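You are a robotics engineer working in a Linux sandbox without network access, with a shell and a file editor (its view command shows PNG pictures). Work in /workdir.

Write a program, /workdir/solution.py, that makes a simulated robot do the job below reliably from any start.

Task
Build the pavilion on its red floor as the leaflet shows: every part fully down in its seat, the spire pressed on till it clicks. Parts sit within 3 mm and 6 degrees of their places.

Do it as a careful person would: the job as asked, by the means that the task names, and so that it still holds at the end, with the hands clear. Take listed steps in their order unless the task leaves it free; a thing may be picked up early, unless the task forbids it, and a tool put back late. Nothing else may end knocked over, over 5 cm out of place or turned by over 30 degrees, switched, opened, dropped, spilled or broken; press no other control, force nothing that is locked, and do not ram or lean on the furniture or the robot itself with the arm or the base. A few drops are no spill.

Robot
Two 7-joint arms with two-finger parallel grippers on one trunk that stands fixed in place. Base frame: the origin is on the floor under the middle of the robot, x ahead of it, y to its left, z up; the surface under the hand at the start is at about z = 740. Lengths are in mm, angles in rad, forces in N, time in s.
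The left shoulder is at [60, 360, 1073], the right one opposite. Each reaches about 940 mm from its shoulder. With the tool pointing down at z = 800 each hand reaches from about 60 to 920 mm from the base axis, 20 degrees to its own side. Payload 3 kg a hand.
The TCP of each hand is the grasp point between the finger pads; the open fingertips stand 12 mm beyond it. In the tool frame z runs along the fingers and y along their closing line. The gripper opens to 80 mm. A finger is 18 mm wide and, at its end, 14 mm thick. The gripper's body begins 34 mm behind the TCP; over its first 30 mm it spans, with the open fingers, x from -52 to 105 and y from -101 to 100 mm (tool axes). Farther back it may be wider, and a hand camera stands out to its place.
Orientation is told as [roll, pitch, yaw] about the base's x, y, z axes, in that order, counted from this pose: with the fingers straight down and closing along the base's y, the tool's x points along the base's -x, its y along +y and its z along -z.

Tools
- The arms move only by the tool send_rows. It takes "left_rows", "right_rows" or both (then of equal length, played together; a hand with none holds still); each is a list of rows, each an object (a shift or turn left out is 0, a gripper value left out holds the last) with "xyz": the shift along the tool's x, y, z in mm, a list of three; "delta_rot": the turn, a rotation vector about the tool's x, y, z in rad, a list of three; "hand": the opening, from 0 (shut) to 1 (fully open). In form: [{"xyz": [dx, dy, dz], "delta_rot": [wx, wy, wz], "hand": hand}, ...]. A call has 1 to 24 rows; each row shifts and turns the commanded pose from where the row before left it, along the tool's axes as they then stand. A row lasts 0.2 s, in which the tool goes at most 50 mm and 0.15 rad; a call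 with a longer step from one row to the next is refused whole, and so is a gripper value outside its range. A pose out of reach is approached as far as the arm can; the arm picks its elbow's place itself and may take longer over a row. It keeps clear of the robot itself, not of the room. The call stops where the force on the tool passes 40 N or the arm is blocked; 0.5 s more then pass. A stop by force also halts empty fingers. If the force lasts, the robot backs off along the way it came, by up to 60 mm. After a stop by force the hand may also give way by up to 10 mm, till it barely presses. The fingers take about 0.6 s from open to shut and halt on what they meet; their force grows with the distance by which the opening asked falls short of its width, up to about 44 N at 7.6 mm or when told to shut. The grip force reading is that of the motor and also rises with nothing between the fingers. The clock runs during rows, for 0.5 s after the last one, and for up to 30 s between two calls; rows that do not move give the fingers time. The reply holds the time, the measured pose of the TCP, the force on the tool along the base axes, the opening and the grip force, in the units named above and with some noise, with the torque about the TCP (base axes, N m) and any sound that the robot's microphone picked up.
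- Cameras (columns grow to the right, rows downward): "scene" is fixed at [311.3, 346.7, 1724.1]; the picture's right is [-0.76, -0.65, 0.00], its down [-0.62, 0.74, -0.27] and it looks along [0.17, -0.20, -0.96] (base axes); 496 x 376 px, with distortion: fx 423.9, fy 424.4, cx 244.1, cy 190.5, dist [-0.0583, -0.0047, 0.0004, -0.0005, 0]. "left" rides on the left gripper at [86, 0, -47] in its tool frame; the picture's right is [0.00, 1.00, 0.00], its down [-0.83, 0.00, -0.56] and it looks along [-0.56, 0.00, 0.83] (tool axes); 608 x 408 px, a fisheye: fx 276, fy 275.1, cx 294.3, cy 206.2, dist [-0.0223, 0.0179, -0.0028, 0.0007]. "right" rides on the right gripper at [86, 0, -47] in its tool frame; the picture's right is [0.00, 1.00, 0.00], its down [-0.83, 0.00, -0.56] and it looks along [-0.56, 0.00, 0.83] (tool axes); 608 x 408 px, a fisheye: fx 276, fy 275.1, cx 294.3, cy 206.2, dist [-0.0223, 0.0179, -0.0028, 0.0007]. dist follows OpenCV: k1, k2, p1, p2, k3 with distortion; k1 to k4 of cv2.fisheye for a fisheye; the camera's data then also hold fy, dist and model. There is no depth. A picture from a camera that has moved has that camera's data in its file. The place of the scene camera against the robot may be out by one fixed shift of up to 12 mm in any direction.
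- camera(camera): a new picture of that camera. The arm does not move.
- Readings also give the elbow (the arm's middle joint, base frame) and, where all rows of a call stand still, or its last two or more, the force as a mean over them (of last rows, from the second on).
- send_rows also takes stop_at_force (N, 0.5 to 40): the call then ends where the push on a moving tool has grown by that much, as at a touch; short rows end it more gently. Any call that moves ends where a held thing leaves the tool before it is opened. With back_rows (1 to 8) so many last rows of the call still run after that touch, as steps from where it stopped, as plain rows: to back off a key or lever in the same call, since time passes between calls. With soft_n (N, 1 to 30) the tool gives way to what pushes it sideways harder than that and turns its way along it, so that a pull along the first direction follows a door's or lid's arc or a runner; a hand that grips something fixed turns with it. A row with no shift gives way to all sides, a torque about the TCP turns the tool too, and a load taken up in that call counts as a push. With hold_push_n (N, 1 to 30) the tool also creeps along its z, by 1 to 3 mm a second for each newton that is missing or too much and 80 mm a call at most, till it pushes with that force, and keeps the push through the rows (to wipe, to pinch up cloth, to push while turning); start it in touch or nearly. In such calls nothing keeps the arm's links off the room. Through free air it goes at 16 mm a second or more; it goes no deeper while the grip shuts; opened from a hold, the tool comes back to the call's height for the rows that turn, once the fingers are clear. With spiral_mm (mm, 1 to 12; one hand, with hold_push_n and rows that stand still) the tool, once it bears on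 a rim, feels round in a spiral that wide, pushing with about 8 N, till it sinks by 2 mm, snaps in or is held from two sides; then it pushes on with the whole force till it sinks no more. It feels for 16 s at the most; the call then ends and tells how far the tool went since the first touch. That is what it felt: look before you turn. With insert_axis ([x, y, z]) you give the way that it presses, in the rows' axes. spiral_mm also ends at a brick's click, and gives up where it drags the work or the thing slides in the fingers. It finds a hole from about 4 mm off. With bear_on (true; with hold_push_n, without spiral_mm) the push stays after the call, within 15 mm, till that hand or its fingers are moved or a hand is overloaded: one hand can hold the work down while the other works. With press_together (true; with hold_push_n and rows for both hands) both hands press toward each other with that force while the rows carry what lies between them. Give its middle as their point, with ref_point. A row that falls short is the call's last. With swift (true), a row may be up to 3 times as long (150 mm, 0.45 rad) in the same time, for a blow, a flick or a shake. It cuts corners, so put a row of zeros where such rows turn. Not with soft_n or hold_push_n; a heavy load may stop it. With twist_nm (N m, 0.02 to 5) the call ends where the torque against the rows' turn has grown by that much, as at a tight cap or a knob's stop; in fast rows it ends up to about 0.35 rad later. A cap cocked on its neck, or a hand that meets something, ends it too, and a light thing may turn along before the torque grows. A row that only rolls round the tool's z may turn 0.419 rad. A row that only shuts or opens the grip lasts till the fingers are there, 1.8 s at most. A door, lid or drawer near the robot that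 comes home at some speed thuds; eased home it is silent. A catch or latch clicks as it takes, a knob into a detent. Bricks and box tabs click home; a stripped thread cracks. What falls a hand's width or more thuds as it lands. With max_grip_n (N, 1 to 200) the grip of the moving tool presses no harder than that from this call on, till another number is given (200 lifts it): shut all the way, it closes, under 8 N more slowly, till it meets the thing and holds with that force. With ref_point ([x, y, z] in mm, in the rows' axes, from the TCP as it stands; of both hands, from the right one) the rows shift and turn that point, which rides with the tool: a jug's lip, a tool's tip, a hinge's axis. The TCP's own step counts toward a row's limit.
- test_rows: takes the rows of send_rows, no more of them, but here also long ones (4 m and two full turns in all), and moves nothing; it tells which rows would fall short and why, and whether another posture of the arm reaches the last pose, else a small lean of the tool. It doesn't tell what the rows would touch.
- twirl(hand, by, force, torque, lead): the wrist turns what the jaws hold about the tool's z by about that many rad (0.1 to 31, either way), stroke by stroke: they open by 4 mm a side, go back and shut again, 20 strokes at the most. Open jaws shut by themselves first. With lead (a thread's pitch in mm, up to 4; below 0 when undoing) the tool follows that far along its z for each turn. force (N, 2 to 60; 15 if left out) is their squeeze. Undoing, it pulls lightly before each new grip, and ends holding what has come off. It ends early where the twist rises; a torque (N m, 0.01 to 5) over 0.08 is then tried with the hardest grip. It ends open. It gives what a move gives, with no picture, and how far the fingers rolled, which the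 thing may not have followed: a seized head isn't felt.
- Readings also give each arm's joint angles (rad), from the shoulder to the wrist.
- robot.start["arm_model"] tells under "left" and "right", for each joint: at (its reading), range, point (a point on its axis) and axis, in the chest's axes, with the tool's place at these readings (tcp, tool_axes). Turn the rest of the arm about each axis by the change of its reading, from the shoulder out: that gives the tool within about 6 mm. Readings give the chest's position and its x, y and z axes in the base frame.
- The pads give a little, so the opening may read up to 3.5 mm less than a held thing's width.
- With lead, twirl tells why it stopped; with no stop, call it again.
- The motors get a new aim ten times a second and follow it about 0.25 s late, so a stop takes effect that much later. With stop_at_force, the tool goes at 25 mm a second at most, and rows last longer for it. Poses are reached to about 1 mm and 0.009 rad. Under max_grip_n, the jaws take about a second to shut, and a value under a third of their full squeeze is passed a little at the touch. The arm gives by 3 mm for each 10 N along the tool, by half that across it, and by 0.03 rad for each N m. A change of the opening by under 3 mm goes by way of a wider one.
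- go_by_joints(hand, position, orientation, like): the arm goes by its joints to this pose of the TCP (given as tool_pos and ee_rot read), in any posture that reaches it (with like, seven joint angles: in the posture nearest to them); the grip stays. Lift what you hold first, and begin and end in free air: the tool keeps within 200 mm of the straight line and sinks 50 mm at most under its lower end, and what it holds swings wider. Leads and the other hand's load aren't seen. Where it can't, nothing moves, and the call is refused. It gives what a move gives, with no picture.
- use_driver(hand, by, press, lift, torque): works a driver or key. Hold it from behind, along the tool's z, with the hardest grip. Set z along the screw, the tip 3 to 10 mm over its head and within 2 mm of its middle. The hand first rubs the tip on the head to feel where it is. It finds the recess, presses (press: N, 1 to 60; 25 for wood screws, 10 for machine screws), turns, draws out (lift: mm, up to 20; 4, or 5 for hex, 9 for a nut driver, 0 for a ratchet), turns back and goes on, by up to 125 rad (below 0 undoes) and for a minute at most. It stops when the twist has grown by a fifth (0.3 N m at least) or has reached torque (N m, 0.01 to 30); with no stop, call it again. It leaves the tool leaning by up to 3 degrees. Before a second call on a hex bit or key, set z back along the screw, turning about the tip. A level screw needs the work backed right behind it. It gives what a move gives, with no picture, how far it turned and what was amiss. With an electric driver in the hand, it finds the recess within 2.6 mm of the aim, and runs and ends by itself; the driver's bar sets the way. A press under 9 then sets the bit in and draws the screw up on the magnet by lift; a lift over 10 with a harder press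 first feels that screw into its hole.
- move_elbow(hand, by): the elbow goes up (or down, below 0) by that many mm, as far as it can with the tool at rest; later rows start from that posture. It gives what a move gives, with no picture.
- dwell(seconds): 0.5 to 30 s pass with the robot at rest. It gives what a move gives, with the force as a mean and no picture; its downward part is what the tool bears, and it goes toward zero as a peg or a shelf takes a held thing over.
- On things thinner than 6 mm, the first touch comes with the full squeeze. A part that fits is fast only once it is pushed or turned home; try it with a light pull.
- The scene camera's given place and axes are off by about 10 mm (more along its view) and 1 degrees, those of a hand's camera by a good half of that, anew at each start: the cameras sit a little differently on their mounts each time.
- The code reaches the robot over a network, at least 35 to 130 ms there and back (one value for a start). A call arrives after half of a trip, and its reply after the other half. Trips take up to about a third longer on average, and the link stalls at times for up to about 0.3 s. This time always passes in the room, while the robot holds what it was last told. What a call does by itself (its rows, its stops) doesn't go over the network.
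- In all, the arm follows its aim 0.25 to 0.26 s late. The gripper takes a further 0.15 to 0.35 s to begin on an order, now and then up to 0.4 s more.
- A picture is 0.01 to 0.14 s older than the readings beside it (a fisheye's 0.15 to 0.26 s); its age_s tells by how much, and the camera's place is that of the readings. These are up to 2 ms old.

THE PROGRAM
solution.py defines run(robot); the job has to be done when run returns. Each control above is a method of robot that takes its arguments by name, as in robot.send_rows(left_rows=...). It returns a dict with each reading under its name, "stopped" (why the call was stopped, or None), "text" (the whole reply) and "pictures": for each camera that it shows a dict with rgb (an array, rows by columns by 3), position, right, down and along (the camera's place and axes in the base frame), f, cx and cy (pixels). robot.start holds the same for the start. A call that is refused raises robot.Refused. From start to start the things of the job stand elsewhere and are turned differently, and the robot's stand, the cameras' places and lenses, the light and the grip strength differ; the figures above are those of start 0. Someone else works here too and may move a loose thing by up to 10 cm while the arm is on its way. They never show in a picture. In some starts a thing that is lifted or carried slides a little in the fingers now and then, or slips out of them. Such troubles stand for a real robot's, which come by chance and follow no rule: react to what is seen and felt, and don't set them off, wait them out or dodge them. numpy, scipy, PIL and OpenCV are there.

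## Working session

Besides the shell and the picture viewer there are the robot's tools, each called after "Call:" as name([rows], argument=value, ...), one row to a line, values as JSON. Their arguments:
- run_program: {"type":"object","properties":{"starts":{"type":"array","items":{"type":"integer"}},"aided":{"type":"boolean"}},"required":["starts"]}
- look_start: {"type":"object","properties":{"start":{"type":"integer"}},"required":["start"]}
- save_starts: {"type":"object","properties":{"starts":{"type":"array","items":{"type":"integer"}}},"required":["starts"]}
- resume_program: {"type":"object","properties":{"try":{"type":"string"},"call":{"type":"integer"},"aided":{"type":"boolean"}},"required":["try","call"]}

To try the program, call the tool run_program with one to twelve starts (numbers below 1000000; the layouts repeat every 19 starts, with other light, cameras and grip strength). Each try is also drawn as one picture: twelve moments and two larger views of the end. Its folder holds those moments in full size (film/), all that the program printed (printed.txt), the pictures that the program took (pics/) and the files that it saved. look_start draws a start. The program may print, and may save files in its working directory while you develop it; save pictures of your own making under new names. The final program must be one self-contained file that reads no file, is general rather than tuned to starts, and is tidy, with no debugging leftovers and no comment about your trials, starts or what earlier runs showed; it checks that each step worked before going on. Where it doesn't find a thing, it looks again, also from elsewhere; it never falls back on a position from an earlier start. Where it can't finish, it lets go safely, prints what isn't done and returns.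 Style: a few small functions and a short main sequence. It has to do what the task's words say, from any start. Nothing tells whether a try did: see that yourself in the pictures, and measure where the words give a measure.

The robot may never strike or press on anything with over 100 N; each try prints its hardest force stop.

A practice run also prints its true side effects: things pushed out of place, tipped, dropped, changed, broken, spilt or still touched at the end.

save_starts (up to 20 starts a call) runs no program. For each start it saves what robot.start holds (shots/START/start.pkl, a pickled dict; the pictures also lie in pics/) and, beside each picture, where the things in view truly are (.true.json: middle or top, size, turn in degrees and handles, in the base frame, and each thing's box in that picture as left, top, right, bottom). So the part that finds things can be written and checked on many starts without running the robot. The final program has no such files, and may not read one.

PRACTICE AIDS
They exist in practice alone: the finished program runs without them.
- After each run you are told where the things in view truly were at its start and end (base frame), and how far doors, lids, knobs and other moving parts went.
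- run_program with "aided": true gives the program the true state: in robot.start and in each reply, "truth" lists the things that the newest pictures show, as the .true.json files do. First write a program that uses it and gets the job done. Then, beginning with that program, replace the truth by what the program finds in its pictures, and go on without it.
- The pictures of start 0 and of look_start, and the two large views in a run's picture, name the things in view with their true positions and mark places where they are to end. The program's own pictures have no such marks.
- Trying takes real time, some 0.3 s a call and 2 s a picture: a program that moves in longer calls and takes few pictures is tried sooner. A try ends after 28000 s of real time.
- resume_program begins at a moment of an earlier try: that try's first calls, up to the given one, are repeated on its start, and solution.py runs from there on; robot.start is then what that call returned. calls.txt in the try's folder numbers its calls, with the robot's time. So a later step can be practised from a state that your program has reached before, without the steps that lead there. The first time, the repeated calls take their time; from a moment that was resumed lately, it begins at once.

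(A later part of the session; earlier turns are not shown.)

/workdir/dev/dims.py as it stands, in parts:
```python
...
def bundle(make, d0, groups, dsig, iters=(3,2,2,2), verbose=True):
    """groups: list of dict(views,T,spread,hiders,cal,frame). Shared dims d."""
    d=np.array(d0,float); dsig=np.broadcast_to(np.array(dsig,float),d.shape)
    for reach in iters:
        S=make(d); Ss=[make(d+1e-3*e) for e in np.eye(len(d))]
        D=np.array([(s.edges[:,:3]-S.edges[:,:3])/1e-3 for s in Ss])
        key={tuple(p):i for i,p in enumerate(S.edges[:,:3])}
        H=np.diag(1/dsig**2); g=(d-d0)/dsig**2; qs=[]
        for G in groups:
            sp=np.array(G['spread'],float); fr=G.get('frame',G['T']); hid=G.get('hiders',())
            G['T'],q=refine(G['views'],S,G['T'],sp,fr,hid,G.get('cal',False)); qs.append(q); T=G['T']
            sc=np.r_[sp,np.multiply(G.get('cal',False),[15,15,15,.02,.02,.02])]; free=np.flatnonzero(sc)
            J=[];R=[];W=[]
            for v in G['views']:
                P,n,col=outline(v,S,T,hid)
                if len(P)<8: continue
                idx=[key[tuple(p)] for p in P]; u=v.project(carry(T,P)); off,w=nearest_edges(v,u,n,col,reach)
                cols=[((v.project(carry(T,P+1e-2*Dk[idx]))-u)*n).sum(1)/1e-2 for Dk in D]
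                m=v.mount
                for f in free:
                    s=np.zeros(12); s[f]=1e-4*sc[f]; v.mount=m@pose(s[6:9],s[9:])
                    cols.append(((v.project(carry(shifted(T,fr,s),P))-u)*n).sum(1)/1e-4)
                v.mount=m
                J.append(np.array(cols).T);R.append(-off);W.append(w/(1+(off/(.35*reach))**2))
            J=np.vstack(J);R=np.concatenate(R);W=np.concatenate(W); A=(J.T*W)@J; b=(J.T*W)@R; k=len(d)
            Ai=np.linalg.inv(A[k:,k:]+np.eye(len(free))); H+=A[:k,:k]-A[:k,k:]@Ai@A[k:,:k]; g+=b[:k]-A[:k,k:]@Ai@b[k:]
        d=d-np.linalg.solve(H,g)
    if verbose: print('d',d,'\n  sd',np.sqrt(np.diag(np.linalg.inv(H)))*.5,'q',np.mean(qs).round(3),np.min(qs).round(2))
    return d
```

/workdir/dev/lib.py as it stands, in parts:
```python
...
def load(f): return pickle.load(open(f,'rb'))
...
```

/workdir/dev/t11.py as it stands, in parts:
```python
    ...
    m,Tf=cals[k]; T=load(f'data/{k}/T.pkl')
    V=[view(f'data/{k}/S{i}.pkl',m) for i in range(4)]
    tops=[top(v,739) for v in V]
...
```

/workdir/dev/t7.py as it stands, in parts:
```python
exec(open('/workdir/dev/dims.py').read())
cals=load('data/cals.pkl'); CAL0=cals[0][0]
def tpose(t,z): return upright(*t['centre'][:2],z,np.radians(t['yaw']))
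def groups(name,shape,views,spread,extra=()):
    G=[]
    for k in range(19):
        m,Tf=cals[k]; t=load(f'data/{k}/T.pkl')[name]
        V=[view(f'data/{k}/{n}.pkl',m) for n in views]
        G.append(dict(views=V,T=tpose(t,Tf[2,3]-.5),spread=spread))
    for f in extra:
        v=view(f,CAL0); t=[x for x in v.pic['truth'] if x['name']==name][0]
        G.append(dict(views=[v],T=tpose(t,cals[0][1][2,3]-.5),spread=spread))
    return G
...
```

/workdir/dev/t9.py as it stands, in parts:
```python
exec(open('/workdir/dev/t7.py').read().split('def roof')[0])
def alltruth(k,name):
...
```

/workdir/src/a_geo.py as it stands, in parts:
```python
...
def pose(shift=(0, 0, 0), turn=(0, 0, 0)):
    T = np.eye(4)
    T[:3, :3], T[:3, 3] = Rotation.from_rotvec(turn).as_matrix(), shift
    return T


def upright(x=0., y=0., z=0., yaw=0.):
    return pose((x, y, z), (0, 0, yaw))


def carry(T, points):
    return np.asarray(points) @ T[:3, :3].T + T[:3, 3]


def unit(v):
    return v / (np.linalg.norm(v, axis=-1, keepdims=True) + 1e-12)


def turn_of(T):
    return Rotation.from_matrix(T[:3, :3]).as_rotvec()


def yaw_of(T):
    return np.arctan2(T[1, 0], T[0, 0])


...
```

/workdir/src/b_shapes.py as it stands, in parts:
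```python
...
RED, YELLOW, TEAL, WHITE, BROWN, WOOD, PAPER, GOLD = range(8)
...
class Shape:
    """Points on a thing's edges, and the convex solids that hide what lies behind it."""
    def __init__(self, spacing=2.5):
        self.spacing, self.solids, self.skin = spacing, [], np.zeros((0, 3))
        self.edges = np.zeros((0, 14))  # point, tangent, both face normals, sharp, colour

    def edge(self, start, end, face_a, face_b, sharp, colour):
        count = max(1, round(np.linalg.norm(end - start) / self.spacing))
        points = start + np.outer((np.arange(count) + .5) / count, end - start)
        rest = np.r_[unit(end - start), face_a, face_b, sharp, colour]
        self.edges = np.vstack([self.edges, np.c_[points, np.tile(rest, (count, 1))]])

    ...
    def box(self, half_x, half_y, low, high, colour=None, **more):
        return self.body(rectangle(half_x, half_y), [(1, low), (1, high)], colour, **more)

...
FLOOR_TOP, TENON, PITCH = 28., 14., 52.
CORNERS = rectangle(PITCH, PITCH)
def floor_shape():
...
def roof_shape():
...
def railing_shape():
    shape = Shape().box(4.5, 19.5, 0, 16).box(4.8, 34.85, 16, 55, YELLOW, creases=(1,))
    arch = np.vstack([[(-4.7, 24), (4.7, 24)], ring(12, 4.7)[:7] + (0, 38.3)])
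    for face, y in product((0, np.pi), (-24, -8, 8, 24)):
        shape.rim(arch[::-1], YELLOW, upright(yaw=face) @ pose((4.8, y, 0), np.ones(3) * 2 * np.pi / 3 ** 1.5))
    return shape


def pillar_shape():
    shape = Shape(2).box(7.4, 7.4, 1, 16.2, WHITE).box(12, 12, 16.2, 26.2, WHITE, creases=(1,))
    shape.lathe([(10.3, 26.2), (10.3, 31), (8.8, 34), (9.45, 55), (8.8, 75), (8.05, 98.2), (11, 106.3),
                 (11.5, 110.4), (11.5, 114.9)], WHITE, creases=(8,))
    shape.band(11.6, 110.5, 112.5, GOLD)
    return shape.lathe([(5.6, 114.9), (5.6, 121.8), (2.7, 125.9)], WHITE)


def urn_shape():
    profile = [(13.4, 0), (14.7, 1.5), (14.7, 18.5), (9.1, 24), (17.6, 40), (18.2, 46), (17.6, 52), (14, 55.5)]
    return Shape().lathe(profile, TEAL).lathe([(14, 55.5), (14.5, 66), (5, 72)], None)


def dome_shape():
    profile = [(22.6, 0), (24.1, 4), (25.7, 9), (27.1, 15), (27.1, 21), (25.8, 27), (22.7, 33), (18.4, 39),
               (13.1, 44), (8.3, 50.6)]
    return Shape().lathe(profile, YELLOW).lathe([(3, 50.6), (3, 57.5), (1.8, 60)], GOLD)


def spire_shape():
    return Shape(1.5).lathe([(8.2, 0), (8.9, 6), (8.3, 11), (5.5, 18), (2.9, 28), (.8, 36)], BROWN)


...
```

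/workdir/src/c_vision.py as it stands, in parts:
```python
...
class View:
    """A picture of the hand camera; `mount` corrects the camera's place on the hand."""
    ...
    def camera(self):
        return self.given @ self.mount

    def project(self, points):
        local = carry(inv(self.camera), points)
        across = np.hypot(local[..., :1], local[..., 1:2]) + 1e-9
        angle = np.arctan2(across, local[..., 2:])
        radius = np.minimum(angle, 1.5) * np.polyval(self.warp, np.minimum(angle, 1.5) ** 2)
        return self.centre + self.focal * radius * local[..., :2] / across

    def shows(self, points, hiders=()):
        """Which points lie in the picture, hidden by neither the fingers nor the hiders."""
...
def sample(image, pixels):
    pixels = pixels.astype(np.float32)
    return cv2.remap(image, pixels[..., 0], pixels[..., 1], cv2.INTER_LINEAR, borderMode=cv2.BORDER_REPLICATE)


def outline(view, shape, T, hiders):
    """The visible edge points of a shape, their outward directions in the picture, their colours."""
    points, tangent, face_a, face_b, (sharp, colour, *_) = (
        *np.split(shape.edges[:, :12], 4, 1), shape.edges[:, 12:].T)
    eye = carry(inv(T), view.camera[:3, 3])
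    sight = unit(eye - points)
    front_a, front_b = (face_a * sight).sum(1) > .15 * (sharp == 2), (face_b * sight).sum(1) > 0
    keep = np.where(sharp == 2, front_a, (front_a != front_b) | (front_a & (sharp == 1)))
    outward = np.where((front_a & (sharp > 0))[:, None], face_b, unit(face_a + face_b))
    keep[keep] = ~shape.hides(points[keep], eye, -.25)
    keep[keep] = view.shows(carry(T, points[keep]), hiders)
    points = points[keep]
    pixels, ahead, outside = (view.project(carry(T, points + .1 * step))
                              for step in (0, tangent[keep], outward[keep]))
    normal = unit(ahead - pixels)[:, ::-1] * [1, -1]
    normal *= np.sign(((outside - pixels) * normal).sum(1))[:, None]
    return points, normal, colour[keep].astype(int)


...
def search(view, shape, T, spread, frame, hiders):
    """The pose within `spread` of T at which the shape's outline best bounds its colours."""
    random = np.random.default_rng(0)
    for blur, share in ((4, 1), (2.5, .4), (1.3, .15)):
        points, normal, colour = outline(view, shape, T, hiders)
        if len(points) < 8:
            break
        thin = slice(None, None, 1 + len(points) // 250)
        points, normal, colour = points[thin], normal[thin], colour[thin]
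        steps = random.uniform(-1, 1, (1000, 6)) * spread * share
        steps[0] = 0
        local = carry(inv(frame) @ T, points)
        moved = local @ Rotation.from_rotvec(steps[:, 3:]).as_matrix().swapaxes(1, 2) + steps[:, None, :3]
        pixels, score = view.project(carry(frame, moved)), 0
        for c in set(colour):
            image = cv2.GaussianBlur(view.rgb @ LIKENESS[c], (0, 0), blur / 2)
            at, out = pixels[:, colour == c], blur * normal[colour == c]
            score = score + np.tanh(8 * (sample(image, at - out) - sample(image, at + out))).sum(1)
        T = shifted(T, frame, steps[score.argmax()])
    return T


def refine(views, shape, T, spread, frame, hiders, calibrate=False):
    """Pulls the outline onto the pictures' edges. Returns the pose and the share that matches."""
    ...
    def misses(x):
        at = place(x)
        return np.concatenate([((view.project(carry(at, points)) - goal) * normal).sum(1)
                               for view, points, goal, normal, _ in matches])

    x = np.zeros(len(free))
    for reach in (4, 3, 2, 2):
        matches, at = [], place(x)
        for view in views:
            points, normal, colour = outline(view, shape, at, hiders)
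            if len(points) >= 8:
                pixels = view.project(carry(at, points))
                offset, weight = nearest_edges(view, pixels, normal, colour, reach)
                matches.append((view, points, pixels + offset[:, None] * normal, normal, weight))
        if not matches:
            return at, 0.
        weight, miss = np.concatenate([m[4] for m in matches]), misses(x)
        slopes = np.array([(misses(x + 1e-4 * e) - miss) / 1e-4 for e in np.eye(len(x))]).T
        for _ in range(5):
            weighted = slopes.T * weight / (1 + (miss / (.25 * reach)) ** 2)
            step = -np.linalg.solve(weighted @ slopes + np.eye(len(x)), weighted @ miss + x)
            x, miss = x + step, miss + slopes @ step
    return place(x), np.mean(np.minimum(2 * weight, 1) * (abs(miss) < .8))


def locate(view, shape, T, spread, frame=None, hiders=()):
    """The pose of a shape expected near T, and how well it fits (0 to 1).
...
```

View /tmp/v/a.png

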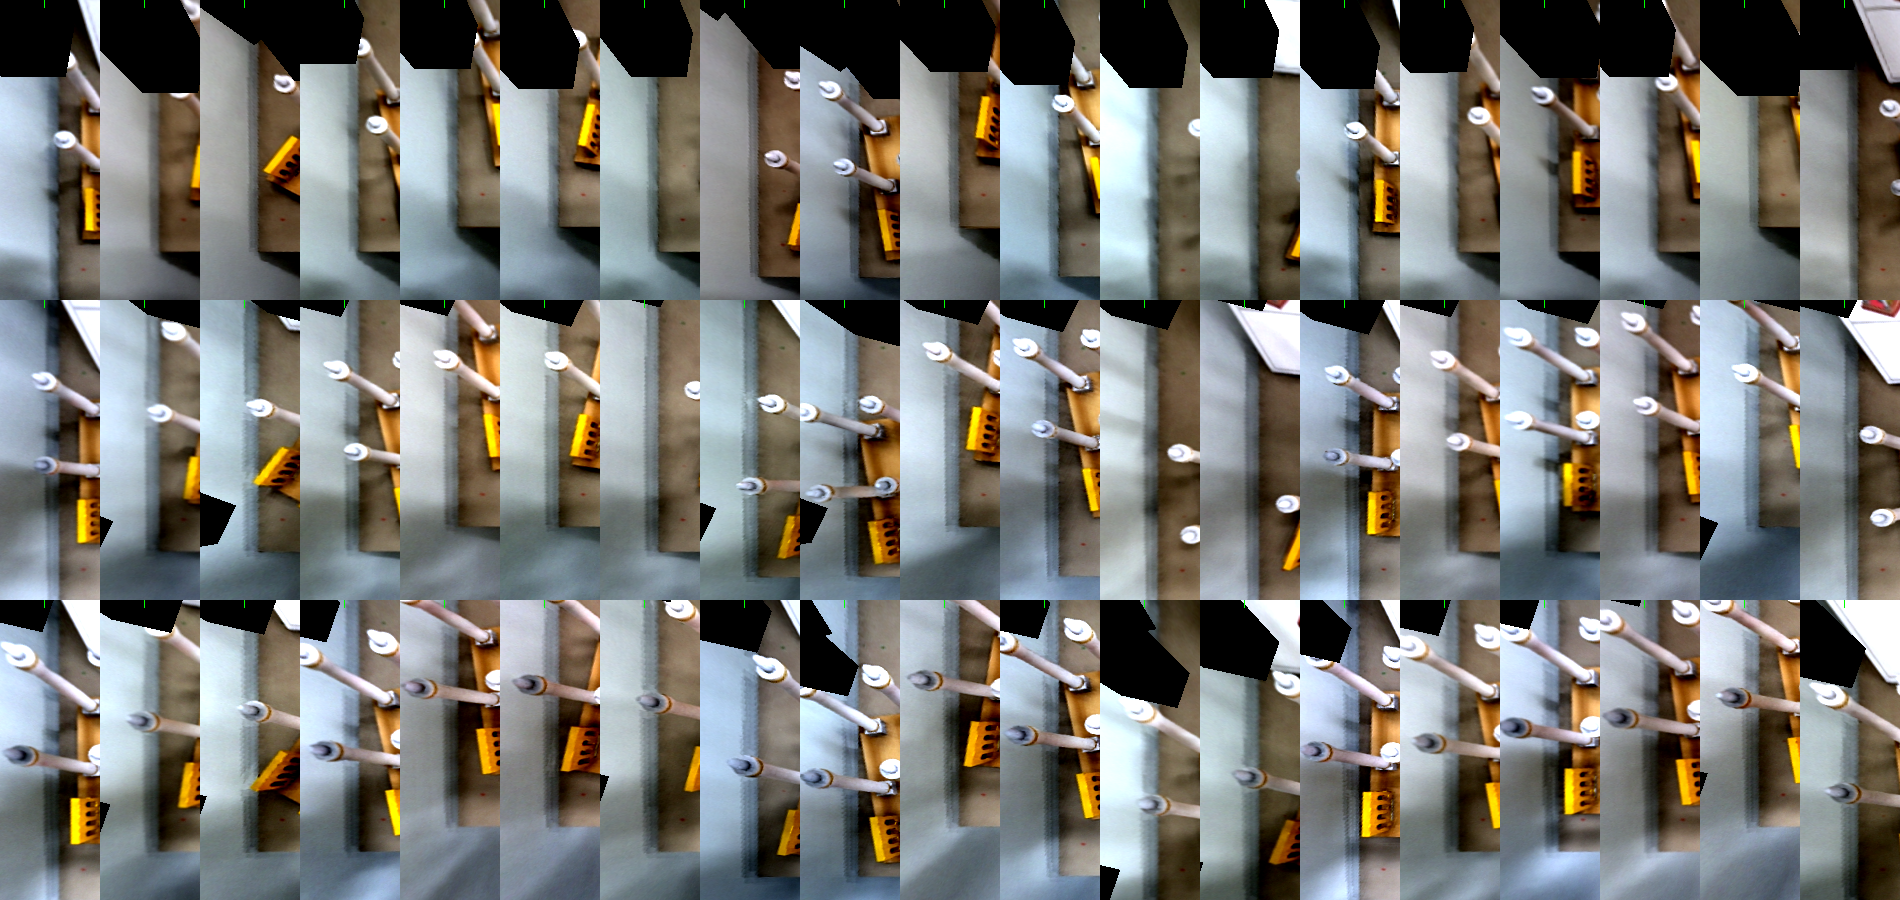

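```bash
cd /workdir; cat >> src/b_shapes.py <<'EOF'
def block_shape():
    return Shape(5).box(65, 135, 0, 22, WOOD)


@dataclass(eq=False)
class Kind:
    name: str
    shape: Shape
    colour: int
    boxes: list  # half x, half y, bottom, top: the room that it takes
    turns: int  # equal positions in a full turn, 0 if it is round
    area: float = 0  # of its colour, seen from above
    grip_height: float = 0
    grip_width: float = 0
    grip_yaws: tuple = tuple(np.radians(range(0, 360, 15)))
    depth: float = 0  # how far it sinks into its seat

    @property
    def height(self):
        return self.boxes[-1][3]


FLOOR = Kind("floor", floor_shape(), RED, [(80, 80, 0, 13), (70, 70, 13, 28)], 2, 23000)
BLOCK = Kind("block", block_shape(), WOOD, [(65, 135, 0, 22)], 2, 28000)
URN = Kind("urn", urn_shape(), TEAL, [(17, 17, 0, 72)], 0, 900, 47, 36, depth=15)
RAILING = Kind("railing", railing_shape(), YELLOW, [(5, 35, 0, 55)], 2, 1500, 42, 9.5,
               (-np.pi / 2, np.pi / 2), 15)
PILLAR = Kind("pillar", pillar_shape(), WHITE, [(12, 12, 0, 126)], 4, 1500, 97, 18, depth=15)
ROOF = Kind("roof", roof_shape(), RED, [(74, 74, 0, 12), (26, 26, 12, 46)], 4, 17000, 27, 52,
            tuple(np.radians(range(0, 360, 45))), 11)
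DOME = Kind("dome", dome_shape(), YELLOW, [(26, 26, 0, 60)], 0, 2500, 27.5, 54, depth=12)
SPIRE = Kind("spire", spire_shape(), BROWN, [(9, 9, 0, 36)], 0, 330, 14, 17, depth=9)

EOF
cat > src/d_survey.py <<'EOF'
# ---------------------------------------------------------------- reading the table

# Shares of red and green, with the table as grey; the last four are other things' colours.
PALETTE = {RED: (.58, .19), YELLOW: (.455, .435), TEAL: (.12, .42), WHITE: (.29, .333), BROWN: (.43, .385),
           WOOD: (.385, .355), -1: (.333, .333), -2: (.49, .34), -3: (.25, .43), -4: (.44, .24)}
CELL = 3.
PLAN = np.stack(np.meshgrid(np.arange(250, 1100, CELL), np.arange(-560, 800, CELL), indexing="ij"), -1)


def shares(rgb):
    return (rgb[..., :2] + .005) / (rgb.sum(-1, keepdims=True) + .015)


def from_above(view, height):
    """The picture laid flat on a level plane, and where it shows that plane."""
    points = np.dstack([PLAN, np.full(PLAN.shape[:2], height)])
    shown = view.shows(points.reshape(-1, 3)).reshape(PLAN.shape[:2])
    return sample(view.rgb, view.project(points)), shown


def colours(rgb):
    gaps = np.linalg.norm(shares(rgb)[:, :, None] - np.array(list(PALETTE.values())), axis=-1)
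    return np.where(rgb.sum(-1) > .25, np.array(list(PALETTE))[gaps.argmin(-1)], -1)


def table_tint(views, height):
    """The commonest colour in front of the robot, scaled so that the table becomes mid grey."""
    middle = (abs(PLAN - (600, 50)) < (170, 350)).all(-1)
    rgb = np.vstack([flat[shown & middle] for flat, shown in (from_above(v, height) for v in views)])
    counts = np.histogram2d(*shares(rgb).T, 200, [(0, 1)] * 2)[0]
    mode = np.unravel_index(cv2.GaussianBlur(counts, (0, 0), 1.5).argmax(), counts.shape)
    return np.median(rgb[np.linalg.norm(shares(rgb) - (np.array(mode) + .5) / 200, axis=1) < .015], 0) / .55


def blobs(view, kind, table):
    """Places on the table where a patch of the kind's colour has about the kind's size."""
    flat, shown = from_above(view, table + .45 * kind.height)
    mask = cv2.medianBlur(((colours(flat) == kind.colour) & shown).astype(np.uint8), 3)
    if kind is BLOCK:
        mask = cv2.morphologyEx(mask, cv2.MORPH_CLOSE, np.ones((9, 9)))
    _, labels, stats, _ = cv2.connectedComponentsWithStats(mask)
    size = stats[:, 4] * CELL ** 2 / kind.area
    return [PLAN[labels == k] for k in np.flatnonzero((size > .35) & (size < 3)) if k]


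def standing_guesses(kind, patch, table):
    """Upright poses that could have made a patch."""
    middle, _, degrees = cv2.minAreaRect(patch.astype(np.float32))
    if not kind.turns:
        return [upright(*patch.mean(0), table)]
    offsets = (0, -20, 20, -40, 40) if kind is RAILING else (0,)
    return [upright(*middle, table, np.radians(degrees + quarter + offset))
            for quarter in (0, 90)[:4 // kind.turns] for offset in offsets]


def strongest_border(steps, angles, length):
    """The straight border, as a pose whose x crosses it, along which `steps` adds up most."""
    best, middle = (0, None), np.array(PLAN.shape[1::-1]) / 2
    for angle in angles:
        turn = cv2.getRotationMatrix2D(middle, -np.degrees(angle), 1)
        across = sum(np.cos(angle - a) * step for a, step in zip((0, np.pi / 2), steps))
        size = max(PLAN.shape)
        turn[:, 2] += size / 2 - middle
        score = cv2.blur(cv2.warpAffine(across, turn, (size, size)), (int(length / CELL), 1),
                         borderType=cv2.BORDER_CONSTANT)
        if score.max() > best[0]:
            cell = cv2.invertAffineTransform(turn) @ np.r_[cv2.minMaxLoc(score)[3], 1]
            best = score.max(), upright(*(PLAN[0, 0] + CELL * cell[::-1]), 0, angle)
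    return best


def mean_steps(flats, measure):
    """How fast a measure of colour rises along x and y, averaged over the views."""
    total, count = 0, 0
    for flat, shown in flats:
        shown = cv2.erode(shown.astype(np.uint8), np.ones((7, 7)))
        total = total + shown * np.array(np.gradient(cv2.GaussianBlur(measure(flat), (0, 0), 1)))
        count = count + shown
    return total / np.maximum(count, 1)


def fixtures(views, table):
    """Boxes for the wall beyond the table's left edge and for the leaning leaflets."""
    flats, boxes = [from_above(view, table) for view in views], []
    steps = mean_steps(flats, lambda rgb: np.clip((1 / 3 - shares(rgb)[..., 0]) / .02, -.2, 1))
    score, edge = strongest_border(steps * (PLAN[..., 1] > 430), np.pi / 2 + np.linspace(-.1, .1, 11), 450)
    print('wall',score,six(edge))
    if score > .03:
        boxes.append((edge @ pose((18 + 500, 0, table)), (500, 2000, 2000)))
    steps = mean_steps(flats, lambda rgb: np.clip((rgb[..., 2] - .55 * rgb[..., 0] - .27) / .12, 0, 1))
    for _ in range(2):
        score, edge = strongest_border(steps, np.linspace(-.5, .5, 41), 420)
        print('leaf',score,six(edge))
        if score > .05:
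            boxes.append((edge @ pose((-5, 0, table), (0, .47, 0)) @ pose((40, 0, 140)), (40, 225, 165)))
            steps = steps * (abs(PLAN[..., 1] - edge[1, 3]) > 230)
    return boxes


def calibrate(views, sightings):
    """Finds the camera's true mount from views of the floor. Returns the floor's pose."""
    corners = np.c_[CORNERS, np.full(4, FLOOR_TOP)]
    first = sightings[0]

    def misses(x):
        floor = carry(upright(*x[6:]), corners)
        seen = [carry(view.given @ pose(x[:3], x[3:6]) @ inv(view.camera) @ T, corners)
                for view, T in zip(views, sightings)]
        return np.r_[np.ravel(np.array(seen) - floor), x[:3] / 10, x[3:6] * 60]

    x = least_squares(misses, np.r_[np.zeros(6), first[:3, 3], yaw_of(first)], loss="soft_l1").x
    floor = upright(*x[6:])
    for view in views:
        view.mount = pose(x[:3], x[3:6])
    for _ in range(2):
        floor, fit = refine(views, FLOOR.shape, floor, [20, 20, 20, 0, 0, .1], floor, (), calibrate=True)
    return floor, fit


EOF
cat > dev/t13.py <<'EOF'
exec(open('/workdir/dev/t7.py').read().split('def groups')[0])
W={k:552 for k in range(19)}; W.update({k:602 for k in (1,8,9,15,17)}); W.update({2:652,7:652})
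import io, contextlib
tints={}
for k in range(19):
    m,Tf=cals[k]; T=load(f'data/{k}/T.pkl')
    tint=table_tint([view(f'data/{k}/S{i}.pkl') for i in range(3)],740); tints[k]=tint
    V=[view(f'data/{k}/S{i}.pkl',m,tint) for i in range(4)]
    t=T['leaflet']; e=carry(tpose(t,0),[[0,-96,0]])[0]
    b=io.StringIO()
    with contextlib.redirect_stdout(b): B=fixtures(V,739)
    L=[l.replace('[',' ').replace(']',' ').split() for l in b.getvalue().splitlines()]; L=np.array([[float(x) for x in l[1:]] for l in L])[:,[0,1,2,6]]
    print(k,tint,'wall',L[0]-[0,0,W[k],90],'leaf',L[1],L[2],'true',e[:2].round(),t['yaw']+90)
pickle.dump(tints,open('data/tints.pkl','wb'))
EOF
time python3 dev/t13.py
```

```text
0 [1.03 0.88 0.69] wall [  0.24 526.   -23.     0.  ] leaf [   0.18  757.   -488.      0.  ] [  0.18 747.47 228.56  -2.86] true [742. 250.] -3.0
1 [1.24 1.08 0.88] wall [  0.24 613.   -25.     0.  ] leaf [   0.19  859.   -440.      0.  ] [  0.09 845.77 312.97 -14.32] true [842. 336.] -13.0
2 [1.05 0.91 0.72] wall [  0.25 625.   -24.     0.  ] leaf [   0.27  856.   -389.      0.  ] [  0.15 811.88 303.35  -5.73] true [814. 366.] -6.0
3 [1.23 1.04 0.82] wall [  0.26 634.   -23.     0.  ] leaf [  0.15 860.57 147.81  -2.86] [   0.14  859.   -491.      0.  ] true [851. 150.] -2.0
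4 [1.23 0.92 0.65] wall [  0.27 673.   -23.     0.  ] leaf [  0.26 919.    76.     0.  ] [   0.19  910.   -491.      0.  ] true [910.  77.] 0.0
5 [0.96 0.82 0.61] wall [  0.24 862.   -23.     0.  ] leaf [  0.2  936.52 257.19   2.86] [   0.18  910.   -488.      0.  ] true [927. 257.] 3.0
6 [1.17 1.11 0.93] wall [  0.29 637.   -23.     0.  ] leaf [   0.19  859.   -488.      0.  ] [  0.15 872.86 153.2   -2.86] true [865. 159.] -4.0
7 [1.37 1.24 0.97] wall [  0.29 574.   -24.     0.  ] leaf [   0.24  808.   -389.      0.  ] [  0.16 810.09 339.57  -2.86] true [803. 345.] -3.0
8 [1.31 1.09 0.81] wall [  0.23 592.   -22.     0.  ] leaf [  0.25 836.37 188.03   1.43] [   0.2  808.  -446.     0. ] true [829. 187.] 1.0
9 [1.01 0.87 0.66] wall [  0.23 652.   -25.     0.  ] leaf [   0.23  907.   -437.      0.  ] [  0.2  891.13 158.29  -2.86] true [885. 158.] -3.0
10 [1.14 0.99 0.79] wall [  0.25 574.   -23.     0.  ] leaf [  0.2 787.  151.    0. ] [   0.18  808.   -494.      0.  ] true [780. 153.] -1.0
11 [1.27 1.03 0.77] wall [  0.29 526.   -23.     0.  ] leaf [  0.26 745.12 200.04  -4.3 ] [   0.2  754.  -494.     0. ] true [739. 197.] -5.0
12 [0.94 0.85 0.7 ] wall [  0.27 535.   -23.     0.  ] leaf [  0.22 730.81 292.5   -7.16] [   0.19  754.   -494.      0.  ] true [726. 295.] -7.0
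13 [1.22 1.08 0.84] wall [  0.23 526.   -23.     0.  ] leaf [   0.19  757.   -491.      0.  ] [  0.15 784.   229.     0.  ] true [779. 237.] -1.0
14 [1.17 1.   0.76] wall [  0.24 625.   -23.     0.  ] leaf [   0.19  856.   -488.      0.  ] [  0.13 865.   190.     0.  ] true [856. 191.] 0.0
15 [1.24 1.11 0.91] wall [  0.2 625.  -22.    0. ] leaf [   0.16  859.   -440.      0.  ] [  0.13 871.89 205.56  -4.3 ] true [863. 210.] -4.0
16 [1.07 0.93 0.72] wall [  0.24 622.   -23.     0.  ] leaf [  0.24 867.12  83.21  -1.43] [   0.18  859.   -491.      0.  ] true [858.  83.] -1.0
17 [1.12 0.98 0.77] wall [  0.24 670.   -22.     0.  ] leaf [   0.17  910.   -440.      0.  ] [  0.14 919.   259.     0.  ] true [909. 273.] 0.0
18 [1.01 0.85 0.65] wall [  0.25 541.   -23.     0.  ] leaf [  0.23 746.86 265.72   2.86] [   0.2  298.  -296.     0. ] true [740. 268.] 3.0
real	0m28.487s
user	0m52.138s
sys	0m2.033s
```

```bash
cd /workdir; python3 - <<'EOF'
s=open('src/d_survey.py').read()
a=s.index('def strongest_border'); b=s.index('def calibrate')
s=s[:a]+'''def candidates(views, kind, table, hiders):
    """The poses at which the views show a thing of this kind, best first, each with its fit."""
    found = []
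    for view in views:
        for patch in blobs(view, kind, table):
            if any(np.linalg.norm(T[:2, 3] - patch.mean(0)) < 25 and fit > SURE for T, fit in found):
                continue
            spread = [15, 15, 0, 0, 0, .2 * (kind.turns > 0)]
            T, _ = max((locate(view, kind.shape, guess, spread, hiders=hiders)
                        for guess in standing_guesses(kind, patch, table)), key=lambda f: f[1])
            found.append(refine(views, kind.shape, T, spread, T, hiders))
    return sorted(found, key=lambda f: -f[1])


def strongest_border(flats, measure, area, angles, length):
    """The straight border on the table across which a measure of colour rises most.

    Returns its strength and a pose at its middle whose x points across it.
    """
    total, count = 0, 0
    for flat, shown in flats:
        shown = cv2.erode(shown.astype(np.uint8), np.ones((7, 7))) * area
        total = total + shown * np.array(np.gradient(cv2.GaussianBlur(measure(flat), (0, 0), 1)))
        count = count + shown
    rise = total / np.maximum(count, 1)
    best, middle, size = (0, None), np.array(PLAN.shape[1::-1]) / 2, max(PLAN.shape)
    for angle in angles:
        turn = cv2.getRotationMatrix2D(middle, -np.degrees(angle), 1)
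        turn[:, 2] += size / 2 - middle
        across = np.cos(angle) * rise[0] + np.sin(angle) * rise[1] - .05 * (count > 0)
        score = cv2.blur(cv2.warpAffine(across, turn, (size, size)), (int(length / CELL), 1))
        if score.max() > best[0]:
            cell = cv2.invertAffineTransform(turn) @ np.r_[cv2.minMaxLoc(score)[3], 1]
            best = score.max(), upright(*(PLAN[0, 0] + CELL * cell[::-1]), 0, angle)
    return best


def fixtures(views, table):
    """Boxes (pose, half sizes) for the table, the wall beyond its left edge and the leaning leaflets."""
    def bluer(rgb):
        return np.clip((1 / 3 - shares(rgb)[..., 0]) / .02, -.2, 1)

    def whiter(rgb):
        return np.clip((rgb[..., 2] - .55 * rgb[..., 0] - .27) / .12, 0, 1)

    flats = [from_above(view, table) for view in views]
    boxes = [(upright(z=table - 503), (2000, 2000, 500))]
    strength, edge = strongest_border(flats, bluer, PLAN[..., 1] > 430, np.pi / 2 + np.linspace(-.1, .1, 11), 450)
    if strength > .05:
        boxes.append((edge @ pose((520, 0, table)), (500, 2000, 2000)))
    area = PLAN[..., 0] > 600
    for _ in range(2):
        strength, edge = strongest_border(flats, whiter, area, np.linspace(-.5, .5, 41), 420)
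        if strength > .03:
            boxes.append((edge @ pose((-8, 0, table), (0, .47, 0)) @ pose((40, 0, 140)), (40, 230, 165)))
            area = area & (abs(PLAN[..., 1] - edge[1, 3]) > 230)
    return boxes


'''+s[b:]
s=s.replace("CELL = 3.\n","CELL = 3.\nSURE = .6  # the share of an outline that must match\n")
open('src/d_survey.py','w').write(s)
EOF
cat > dev/t14.py <<'EOF'
exec(open('/workdir/dev/t7.py').read().split('def groups')[0])
cals=load('data/cals.pkl'); tints=load('data/tints.pkl')
for k in map(int,sys.argv[1:]):
    m,Tf=cals[k]; T=load(f'data/{k}/T.pkl'); t0=time.time()
    V=[view(f'data/{k}/S{i}.pkl',np.eye(4),tints[k]) for i in range(4)]
    # uncalibrated floor
    S=[]
    for v in V:
        c=[locate(v,FLOOR.shape,g,[20,20,20,0,0,.15]) for p in blobs(v,FLOOR,740) for g in standing_guesses(FLOOR,p,740)]
        S.append(max(c,key=lambda f:f[1]) if c else (None,0))
    good=[i for i in range(4) if S[i][1]>.7]
    S0=S[good[0]][0]; sg=[min((S[i][0]@upright(yaw=a) for a in (0,np.pi)),key=lambda X:np.linalg.norm(X-S0)) for i in good]
    F,q=calibrate([V[i] for i in good],sg)
    out='%d fl %s q%.2f dz %.1f dcal %s |'%(k,np.array([s[1] for s in S]),q,F[2,3]-Tf[2,3]+.5,six(inv(m@inv(LENS))@V[good[0]].mount@inv(LENS))[:3])
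    for v in V: v.mount=m
    tab=Tf[2,3]-.5
    for kind,n in ((BLOCK,'drying block'),(URN,'flower urn'),(ROOF,'pavilion roof'),(DOME,'onion dome'),(SPIRE,'spire'),(RAILING,'foam railing')):
        c=candidates(V,kind,tab+(8.5 if kind is RAILING else 0),()); p=np.array(T[n]['centre'][:2]); e=[np.linalg.norm(X[:2,3]-p) for X,_ in c]
        near=lambda x: x<6 or (kind is RAILING and abs(x-72)<4)
        out+=' %s %s/%.2f'%(kind.name[:3],' '.join(['%.2f'%f for (X,f),x in zip(c,e) if near(x)][:2]) or 'MISS',max([f for (X,f),x in zip(c,e) if not near(x)],default=0))
    B=fixtures(V,tab); l=min(B[2:],key=lambda b:abs(b[0][1,3]-T['leaflet']['centre'][1]))
    print(out,len(B),'%.0f'%(l[0][1,3]-T['leaflet']['centre'][1]),'%.0fs'%(time.time()-t0),flush=True)
EOF
export OMP_NUM_THREADS=1 OPENBLAS_NUM_THREADS=1; (python3 dev/t14.py 0 1 2 3 4 5 6 7 8 > /tmp/o1 2>&1 & python3 dev/t14.py 9 10 11 12 13 14 15 16 17 18 > /tmp/o2 2>&1; wait); cat /tmp/o1 /tmp/o2
```

```text
0 fl [0.84 0.82 0.99 0.96] q0.90 dz 11.4 dcal [  2.02  -0.36 -11.39] | blo 0.67/0.13 urn 0.84/0.00 roo 0.93/0.18 dom 0.59 0.59/0.22 spi 0.96/0.43 rai 0.77 0.74/0.18 4 -21 20s
1 fl [0.9  0.93 0.84 0.82] q0.88 dz 0.6 dcal [ 1.22  0.55 -0.09] | blo 0.71/0.48 urn 0.72/0.00 roo 0.90/0.19 dom 0.59 0.59/0.26 spi 0.94/0.32 rai 0.77 0.72/0.32 4 -24 23s
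2 fl [0.89 0.87 0.99 0.84] q0.90 dz -4.3 dcal [-0.38  0.33  4.56] | blo 0.74/0.42 urn 0.73/0.19 roo 0.95/0.32 dom 0.71/0.42 spi 0.97/0.46 rai 0.88 0.88/0.28 4 -8 30s
3 fl [0.92 0.97 0.98 0.92] q0.94 dz 3.3 dcal [ 0.67  0.99 -3.12] | blo 0.71/0.12 urn 0.85/0.00 roo 0.93/0.26 dom 0.70/0.27 spi 0.97/0.41 rai 0.80 0.74/0.16 4 -4 22s
4 fl [0.92 0.99 0.99 0.92] q0.95 dz 0.4 dcal [-0.19  0.58 -0.67] | blo 0.76/0.37 urn 0.84/0.00 roo 0.92/0.26 dom 0.70/0.25 spi 0.95/0.50 rai 0.78 0.65/0.13 4 -1 21s
5 fl [0.93 0.84 0.96 0.98] q0.92 dz -3.5 dcal [-0.87  1.07  3.19] | blo 0.67 0.67/0.39 urn 0.87/0.29 roo 0.93 0.93/0.25 dom 0.67/0.24 spi 0.90/0.57 rai 0.77 0.73/0.11 4 -0 21s
6 fl [0.85 0.98 0.99 0.8 ] q0.90 dz -5.8 dcal [-0.36  0.76  6.21] | blo 0.67/0.00 urn 0.75/0.17 roo 0.94/0.26 dom 0.72/0.23 spi 0.97/0.63 rai 0.81 0.75/0.15 4 -3 23s
7 fl [0.83 0.94 0.99 0.83] q0.89 dz 11.2 dcal [  1.49  -0.74 -10.83] | blo 0.76/0.41 urn 0.80/0.31 roo 0.97/0.23 dom 0.58 0.57/0.43 spi 0.90/0.59 rai 0.87 0.85/0.27 4 -5 21s
8 fl [0.88 0.85 0.85 0.97] q0.85 dz 13.1 dcal [ -0.56   0.79 -12.7 ] | blo 0.68/0.00 urn 0.72/0.19 roo 0.86/0.23 dom 0.62/0.27 spi 0.87/0.62 rai 0.77 0.76/0.14 4 1 20s
9 fl [0.94 0.9  0.99 0.91] q0.93 dz -2.4 dcal [-0.54  0.69  2.43] | blo 0.66/0.35 urn 0.90 0.90/0.20 roo 0.93/0.20 dom 0.70/0.25 spi 0.96/0.52 rai 0.83 0.72/0.36 4 1 21s
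10 fl [0.89 0.99 0.96 0.94] q0.95 dz 4.6 dcal [ 1.52  0.38 -4.15] | blo 0.71/0.58 urn 0.78/0.25 roo 0.95/0.24 dom 0.70/0.25 spi 0.96/0.42 rai 0.83 0.73/0.15 4 -3 25s
11 fl [0.9  0.97 0.99 0.99] q0.96 dz -1.6 dcal [ 0.46 -0.02  1.87] | blo 0.77/0.00 urn 0.84/0.00 roo 0.95/0.21 dom 0.72/0.24 spi 0.85/0.44 rai 0.79 0.79/0.12 4 1 21s
12 fl [0.86 0.89 0.91 0.98] q0.89 dz 1.8 dcal [-0.03  0.26 -1.87] | blo 0.63/0.00 urn 0.78/0.32 roo 0.94/0.25 dom 0.65/0.25 spi 0.85/0.35 rai 0.83 0.78/0.13 4 -2 19s
13 fl [0.83 0.97 0.98 0.99] q0.91 dz -18.9 dcal [-2.66  0.78 18.46] | blo 0.69/0.53 urn 0.77/0.00 roo 0.95/0.24 dom 0.72/0.26 spi 0.97/0.47 rai 0.79 0.79/0.12 4 -8 24s
14 fl [0.82 0.87 0.3  0.92] q0.87 dz 0.5 dcal [-1.97  0.87 -0.54] | blo 0.69 0.56/0.00 urn 0.90/0.00 roo 0.95/0.26 dom 0.73/0.21 spi 0.96/0.53 rai 0.78 0.69/0.11 4 -1 22s
15 fl [0.9  0.98 0.87 0.92] q0.89 dz -12.3 dcal [-1.97  1.17 11.72] | blo 0.62 0.57/0.44 urn 0.84/0.00 roo 0.94/0.19 dom 0.65/0.26 spi 0.90/0.49 rai 0.76 0.76/0.13 4 -4 23s
16 fl [0.99 0.98 0.93 0.96] q0.96 dz 2.8 dcal [ 0.78  0.66 -3.06] | blo 0.74/0.57 urn 0.80/0.16 roo 0.94/0.24 dom 0.72/0.19 spi 0.84/0.53 rai 0.81 0.70/0.15 4 -0 20s
17 fl [0.92 0.97 0.86 0.81] q0.93 dz 11.4 dcal [  2.33  -0.33 -11.28] | blo 0.67 0.67/0.15 urn 0.86/0.19 roo 0.93/0.22 dom 0.69/0.24 spi 0.97/0.55 rai 0.76 0.76/0.14 4 -14 27s
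18 fl [0.78 0.85 0.96 0.99] q0.87 dz -0.8 dcal [-0.77  0.23  0.89] | blo 0.75/0.38 urn 0.85/0.21 roo 0.94/0.21 dom 0.64/0.31 spi 0.97/0.36 rai 0.81 0.79/0.17 4 -3 18s
```

```bash
cd /workdir; python3 - <<'EOF'
s=open('src/b_shapes.py').read()
s=s.replace("rest = np.r_[unit(end - start), face_a, face_b, sharp, colour]","rest = np.r_[(end - start) / count, face_a, face_b, sharp, colour]")
s=s.replace("self.spacing, self.solids, self.skin = spacing, [], np.zeros((0, 3))","self.spacing, self.solids = spacing, []")
s=s.replace("# point, tangent, both face normals, sharp, colour","# point, stretch, both face normals, sharpness, colour")
open('src/b_shapes.py','w').write(s)
s=open('src/c_vision.py').read()
s=s.replace('''"""The visible edge points of a shape, their outward directions in the picture, their colours."""''','''"""A shape's visible edge points, with their outward directions in the picture, colours and weights."""''')
s=s.replace("return points, normal, colour[keep].astype(int)","length = 10 * np.linalg.norm(ahead - pixels, axis=1)\n    return points, normal, colour[keep].astype(int), np.minimum(length / 3, 1)")
s=s.replace('''        points, normal, colour = outline(view, shape, T, hiders)
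        if len(points) < 8:
            break
        thin = slice(None, None, 1 + len(points) // 250)
        points, normal, colour = points[thin], normal[thin], colour[thin]
''','''        visible = outline(view, shape, T, hiders)
        if len(visible[0]) < 8:
            break
        points, normal, colour, size = (column[::1 + len(column) // 250] for column in visible)
''')
s=s.replace("sample(image, at + out))).sum(1)","sample(image, at + out))) @ size[colour == c]")
s=s.replace("points, normal, colour = outline(view, shape, at, hiders)","points, normal, colour, size = outline(view, shape, at, hiders)")
s=s.replace("offset, weight = nearest_edges","offset, strength = nearest_edges").replace("normal, weight))","normal, strength, size))")
s=s.replace("for view, points, goal, normal, _ in matches","for view, points, goal, normal, *_ in matches")
s=s.replace("weight, miss = np.concatenate([m[4] for m in matches]), misses(x)","(strength, size), miss = np.hstack([match[4:] for match in matches]), misses(x)")
s=s.replace("slopes.T * weight /","slopes.T * strength * size /")
s=s.replace("np.mean(np.minimum(2 * weight, 1) * (abs(miss) < .8))","np.average(np.minimum(2 * strength, 1) * (abs(miss) < .9), weights=size)")
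open('src/c_vision.py','w').write(s)
s=open('dev/dims.py').read()
s=s.replace("P,n,col=outline","P,n,col,sz=outline").replace("W.append(w/","W.append(sz*w/")
open('dev/dims.py','w').write(s)
EOF
cat > src/e_arm.py <<'EOF'
# ---------------------------------------------------------------- the arm

DOWN = pose(turn=(0, np.pi, 0))


def hand_pose(x, y, z, yaw=0., pitch=0.):
    """The tool pointing down; a positive pitch lifts the camera's side of the hand."""
    return upright(x, y, z, yaw) @ pose(turn=(0, pitch, 0)) @ DOWN


class Arm:
    def __init__(self, robot, side):
        self.robot, self.side, self.reply = robot, side, robot.start
        self.mount, self.tint = np.eye(4), np.ones(3)
        model, chest = robot.start["arm_model"][side], np.array(robot.start["chest position"])
        self.rest, self.limits = np.array(model["at"]), np.array(model["range"]).T + [[.08], [-.08]]
        self.limits[0, 3] = .62  # keeps the elbow bent
        self.pivots, self.axes = model["point"] + chest, unit(np.array(model["axis"]))
        self.rest_tool = pose(model["tcp"] + chest, Rotation.from_matrix(np.transpose(model["tool_axes"])).as_rotvec())

    def reading(self, name):
        return np.array(self.reply[f"{self.side}_{name}"], float)

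    @property
    def tool(self):
        return pose(self.reading("tool_pos"), Rotation.from_euler("xyz", self.reading("ee_rot")).as_rotvec()) @ DOWN

    @property
    def opening(self):
        return float(self.reading("gripper_width"))

    def forward(self, joints):
        """The tool's pose, and each joint's place and axis."""
        R, shift, pivots, axes = np.eye(3), np.zeros(3), [], []
        turns = Rotation.from_rotvec(self.axes * (joints - self.rest)[:, None]).as_matrix()
        for turn, pivot, axis in zip(turns, self.pivots, self.axes):
            pivots.append(R @ pivot + shift)
            axes.append(R @ axis)
            R, shift = R @ turn, R @ (pivot - turn @ pivot) + shift
        return np.vstack([np.c_[R, shift], [0, 0, 0, 1]]) @ self.rest_tool, np.array(pivots), np.array(axes)

    def solve(self, goal):
        """Joint angles for a tool pose with the elbow straight up, or None."""
        bearing = np.arctan2(*(goal[:3, 3] - self.pivots[0])[1::-1])
        roll = np.arctan2(-goal[0, 1], goal[1, 1]) - bearing
        joints = np.array([-bearing, .3, 0, 1.9, 0, 1, (roll + .8 + np.pi) % (2 * np.pi) - .8 - np.pi])
        for _ in range(25):
            tool, pivots, axes = self.forward(joints)
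            miss = np.r_[goal[:3, 3] - tool[:3, 3], 300 * turn_of(goal @ inv(tool))]
            if np.linalg.norm(miss) < .3:
                return joints
            slopes = np.c_[np.cross(axes, tool[:3, 3] - pivots), 300 * axes] * (np.arange(7) != 2)[:, None]
            step = np.linalg.solve(slopes @ slopes.T + 50 * np.eye(7), slopes @ miss)
            joints = np.clip(joints + step / max(1, 2 * abs(step).max()), *self.limits)
        return None

    def send(self, rows, **options):
        """Plays rows; returns why they were stopped, if they were."""
        for first in range(0, len(rows), 24):
            self.reply = self.robot.send_rows(**{f"{self.side}_rows": rows[first:first + 24]}, **options)
            if self.reply["stopped"]:
                break
        return self.reply["stopped"]

    def shift(self, change, step=30., **options):
        """Moves the tool straight by a change of pose given in its own axes."""
        turn = turn_of(change)
        count = int(1 + max(np.linalg.norm(change[:3, 3]) / step, np.linalg.norm(turn) / .12))
        rows = [dict(xyz=(change[:3, 3] @ pose(turn=turn * k / count)[:3, :3] / count).tolist(),
                     delta_rot=(turn / count).tolist()) for k in range(count)]
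        return self.send(rows + [{}] * (count % 24 > 0), **options)

    def move(self, goal, step=30., **options):
        return self.shift(inv(self.tool) @ goal, step, **options)

    def swing(self, goal, joints):
        """Moves to a pose by the joints, or straight where that is refused."""
        angles = Rotation.from_matrix((goal @ DOWN)[:3, :3]).as_euler("xyz")
        try:
            self.reply = self.robot.go_by_joints(hand=self.side, position=goal[:3, 3].tolist(),
                                                 orientation=angles.tolist(), like=joints.tolist())
        except self.robot.Refused:
            return self.move(goal)
        return self.reply["stopped"]

    def open(self, width):
        self.send([dict(hand=min(width / 80, 1))])

    def close(self, force):
        self.send([dict(hand=0)], max_grip_n=force)
        self.send([{}] * 2)

    def look(self):
        return View(self.robot.camera(camera=self.side)["pictures"][self.side], self.opening, self.mount, self.tint)


def box_points(half_x, half_y, low, high, x=0., y=0.):
    """Points over a box's surface."""
    bounds = np.array([(x - half_x, x + half_x), (y - half_y, y + half_y), (low, high)], float)
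    grid = np.array(list(product(*(np.linspace(a, b, int((b - a) / 14) + 2) for a, b in bounds))))
    return grid[(grid[:, :, None] == bounds).any((1, 2))]


HAND = np.vstack([box_points(22, 101, -45, -34), box_points(32, 103, -110, -48), box_points(12, 22, -80, -34, -41),
                  box_points(30, 20, -80, -34, 77), box_points(46, 46, -170, -115)])


def hand_points(opening):
    fingers = [box_points(10, half, low, high, y=side * (opening / 2 + half))
               for side in (-1, 1) for half, low, high in ((7.5, -8, 12), (13, -34, -16))]
    return np.vstack([HAND, *fingers])


def gaps(boxes, points, radii=0.):
    """How far the points, or balls round them, stay from each box."""
    result = []
    for T, half in boxes:
        outside = abs((points - T[:3, 3]) @ T[:3, :3]) - half
        result.append((np.linalg.norm(outside.clip(0), axis=1) + outside.max(1).clip(max=0) - radii).min())
    return np.array(result)


EOF
cat > dev/t15.py <<'EOF'
exec(open('/workdir/dev/t7.py').read().split('def groups')[0])
class Rb: start=load('shots/0/start.pkl')
A=Arm(Rb,'left')
t=time.time()
for g in [(500,200,800,0,0),(353,329,935,0,0),(798,-38,767,-.5,0),(798,-38,767,-.5,-.2),(798,-38,767,2.6,.4),(667,453,850,1.57,0),(472,452,790,0,0),(400,-200,754,-2,0),(480,300,1080,0,.2),(850,360,800,0,0),(870,360,800,0,0)]:
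    q=A.solve(hand_pose(*g)); print(g,q, None if q is None else A.forward(q)[1][[3,4]].round().tolist())
print((time.time()-t)/11,len(HAND))
for k in range(19):
    T=load(f'data/{k}/T.pkl'); print(k,[int(np.hypot(T[n]['centre'][0]-60,T[n]['centre'][1]-360)) for n in ('pavilion floor','flower urn','pavilion roof','onion dome','spire')],end='; ')
EOF
python3 dev/t15.py
```

```text
(500, 200, 800, 0, 0) [0.35 0.33 0.   2.49 0.   0.32 0.35] [[230.0, 298.0, 1345.0], [417.0, 230.0, 1007.0]]
(353, 329, 935, 0, 0) None None
(798, -38, 767, -0.5, 0) None None
(798, -38, 767, -0.5, -0.2) None None
(798, -38, 767, 2.6, 0.4) [ 0.49  1.24  0.    1.01  0.04  0.5  -3.22] [[347.0, 206.0, 1099.0], [656.0, 39.0, 923.0]]
(667, 453, 850, 1.57, 0) [-0.15  0.51  0.    1.98  0.    0.66  1.42] [[283.0, 394.0, 1310.0], [580.0, 440.0, 1057.0]]
(472, 452, 790, 0, 0) [-0.22  0.29  0.    2.63 -0.    0.22 -0.22] [[224.0, 397.0, 1353.0], [386.0, 433.0, 997.0]]
(400, -200, 754, -2, 0) [ 1.03  0.8   0.    1.75  0.    0.59 -0.97] [[208.0, 117.0, 1234.0], [354.0, -125.0, 961.0]]
(480, 300, 1080, 0, 0.2) [ 0.13 -0.26  0.    2.3   0.03  1.3   0.12] [[59.0, 360.0, 1400.0], [436.0, 311.0, 1300.0]]
(850, 360, 800, 0, 0) [0.   1.19 0.   0.87 0.   1.08 0.  ] [[384.0, 360.0, 1114.0], [762.0, 360.0, 1007.0]]
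(870, 360, 800, 0, 0) None None
0.0036772814663973722 886
0 [410, 612, 490, 595, 655]; 1 [612, 412, 807, 583, 635]; 2 [603, 458, 744, 565, 577]; 3 [661, 548, 766, 520, 545]; 4 [663, 554, 813, 772, 685]; 5 [680, 724, 805, 647, 488]; 6 [600, 387, 786, 490, 639]; 7 [586, 370, 582, 448, 447]; 8 [505, 349, 759, 524, 614]; 9 [611, 765, 746, 607, 630]; 10 [570, 480, 676, 384, 714]; 11 [433, 615, 635, 604, 500]; 12 [553, 560, 770, 436, 403]; 13 [511, 421, 596, 385, 682]; 14 [716, 757, 631, 488, 759]; 15 [667, 498, 727, 533, 424]; 16 [683, 696, 734, 472, 625]; 17 [622, 576, 838, 460, 724]; 18 [490, 587, 750, 579, 477]; 
```

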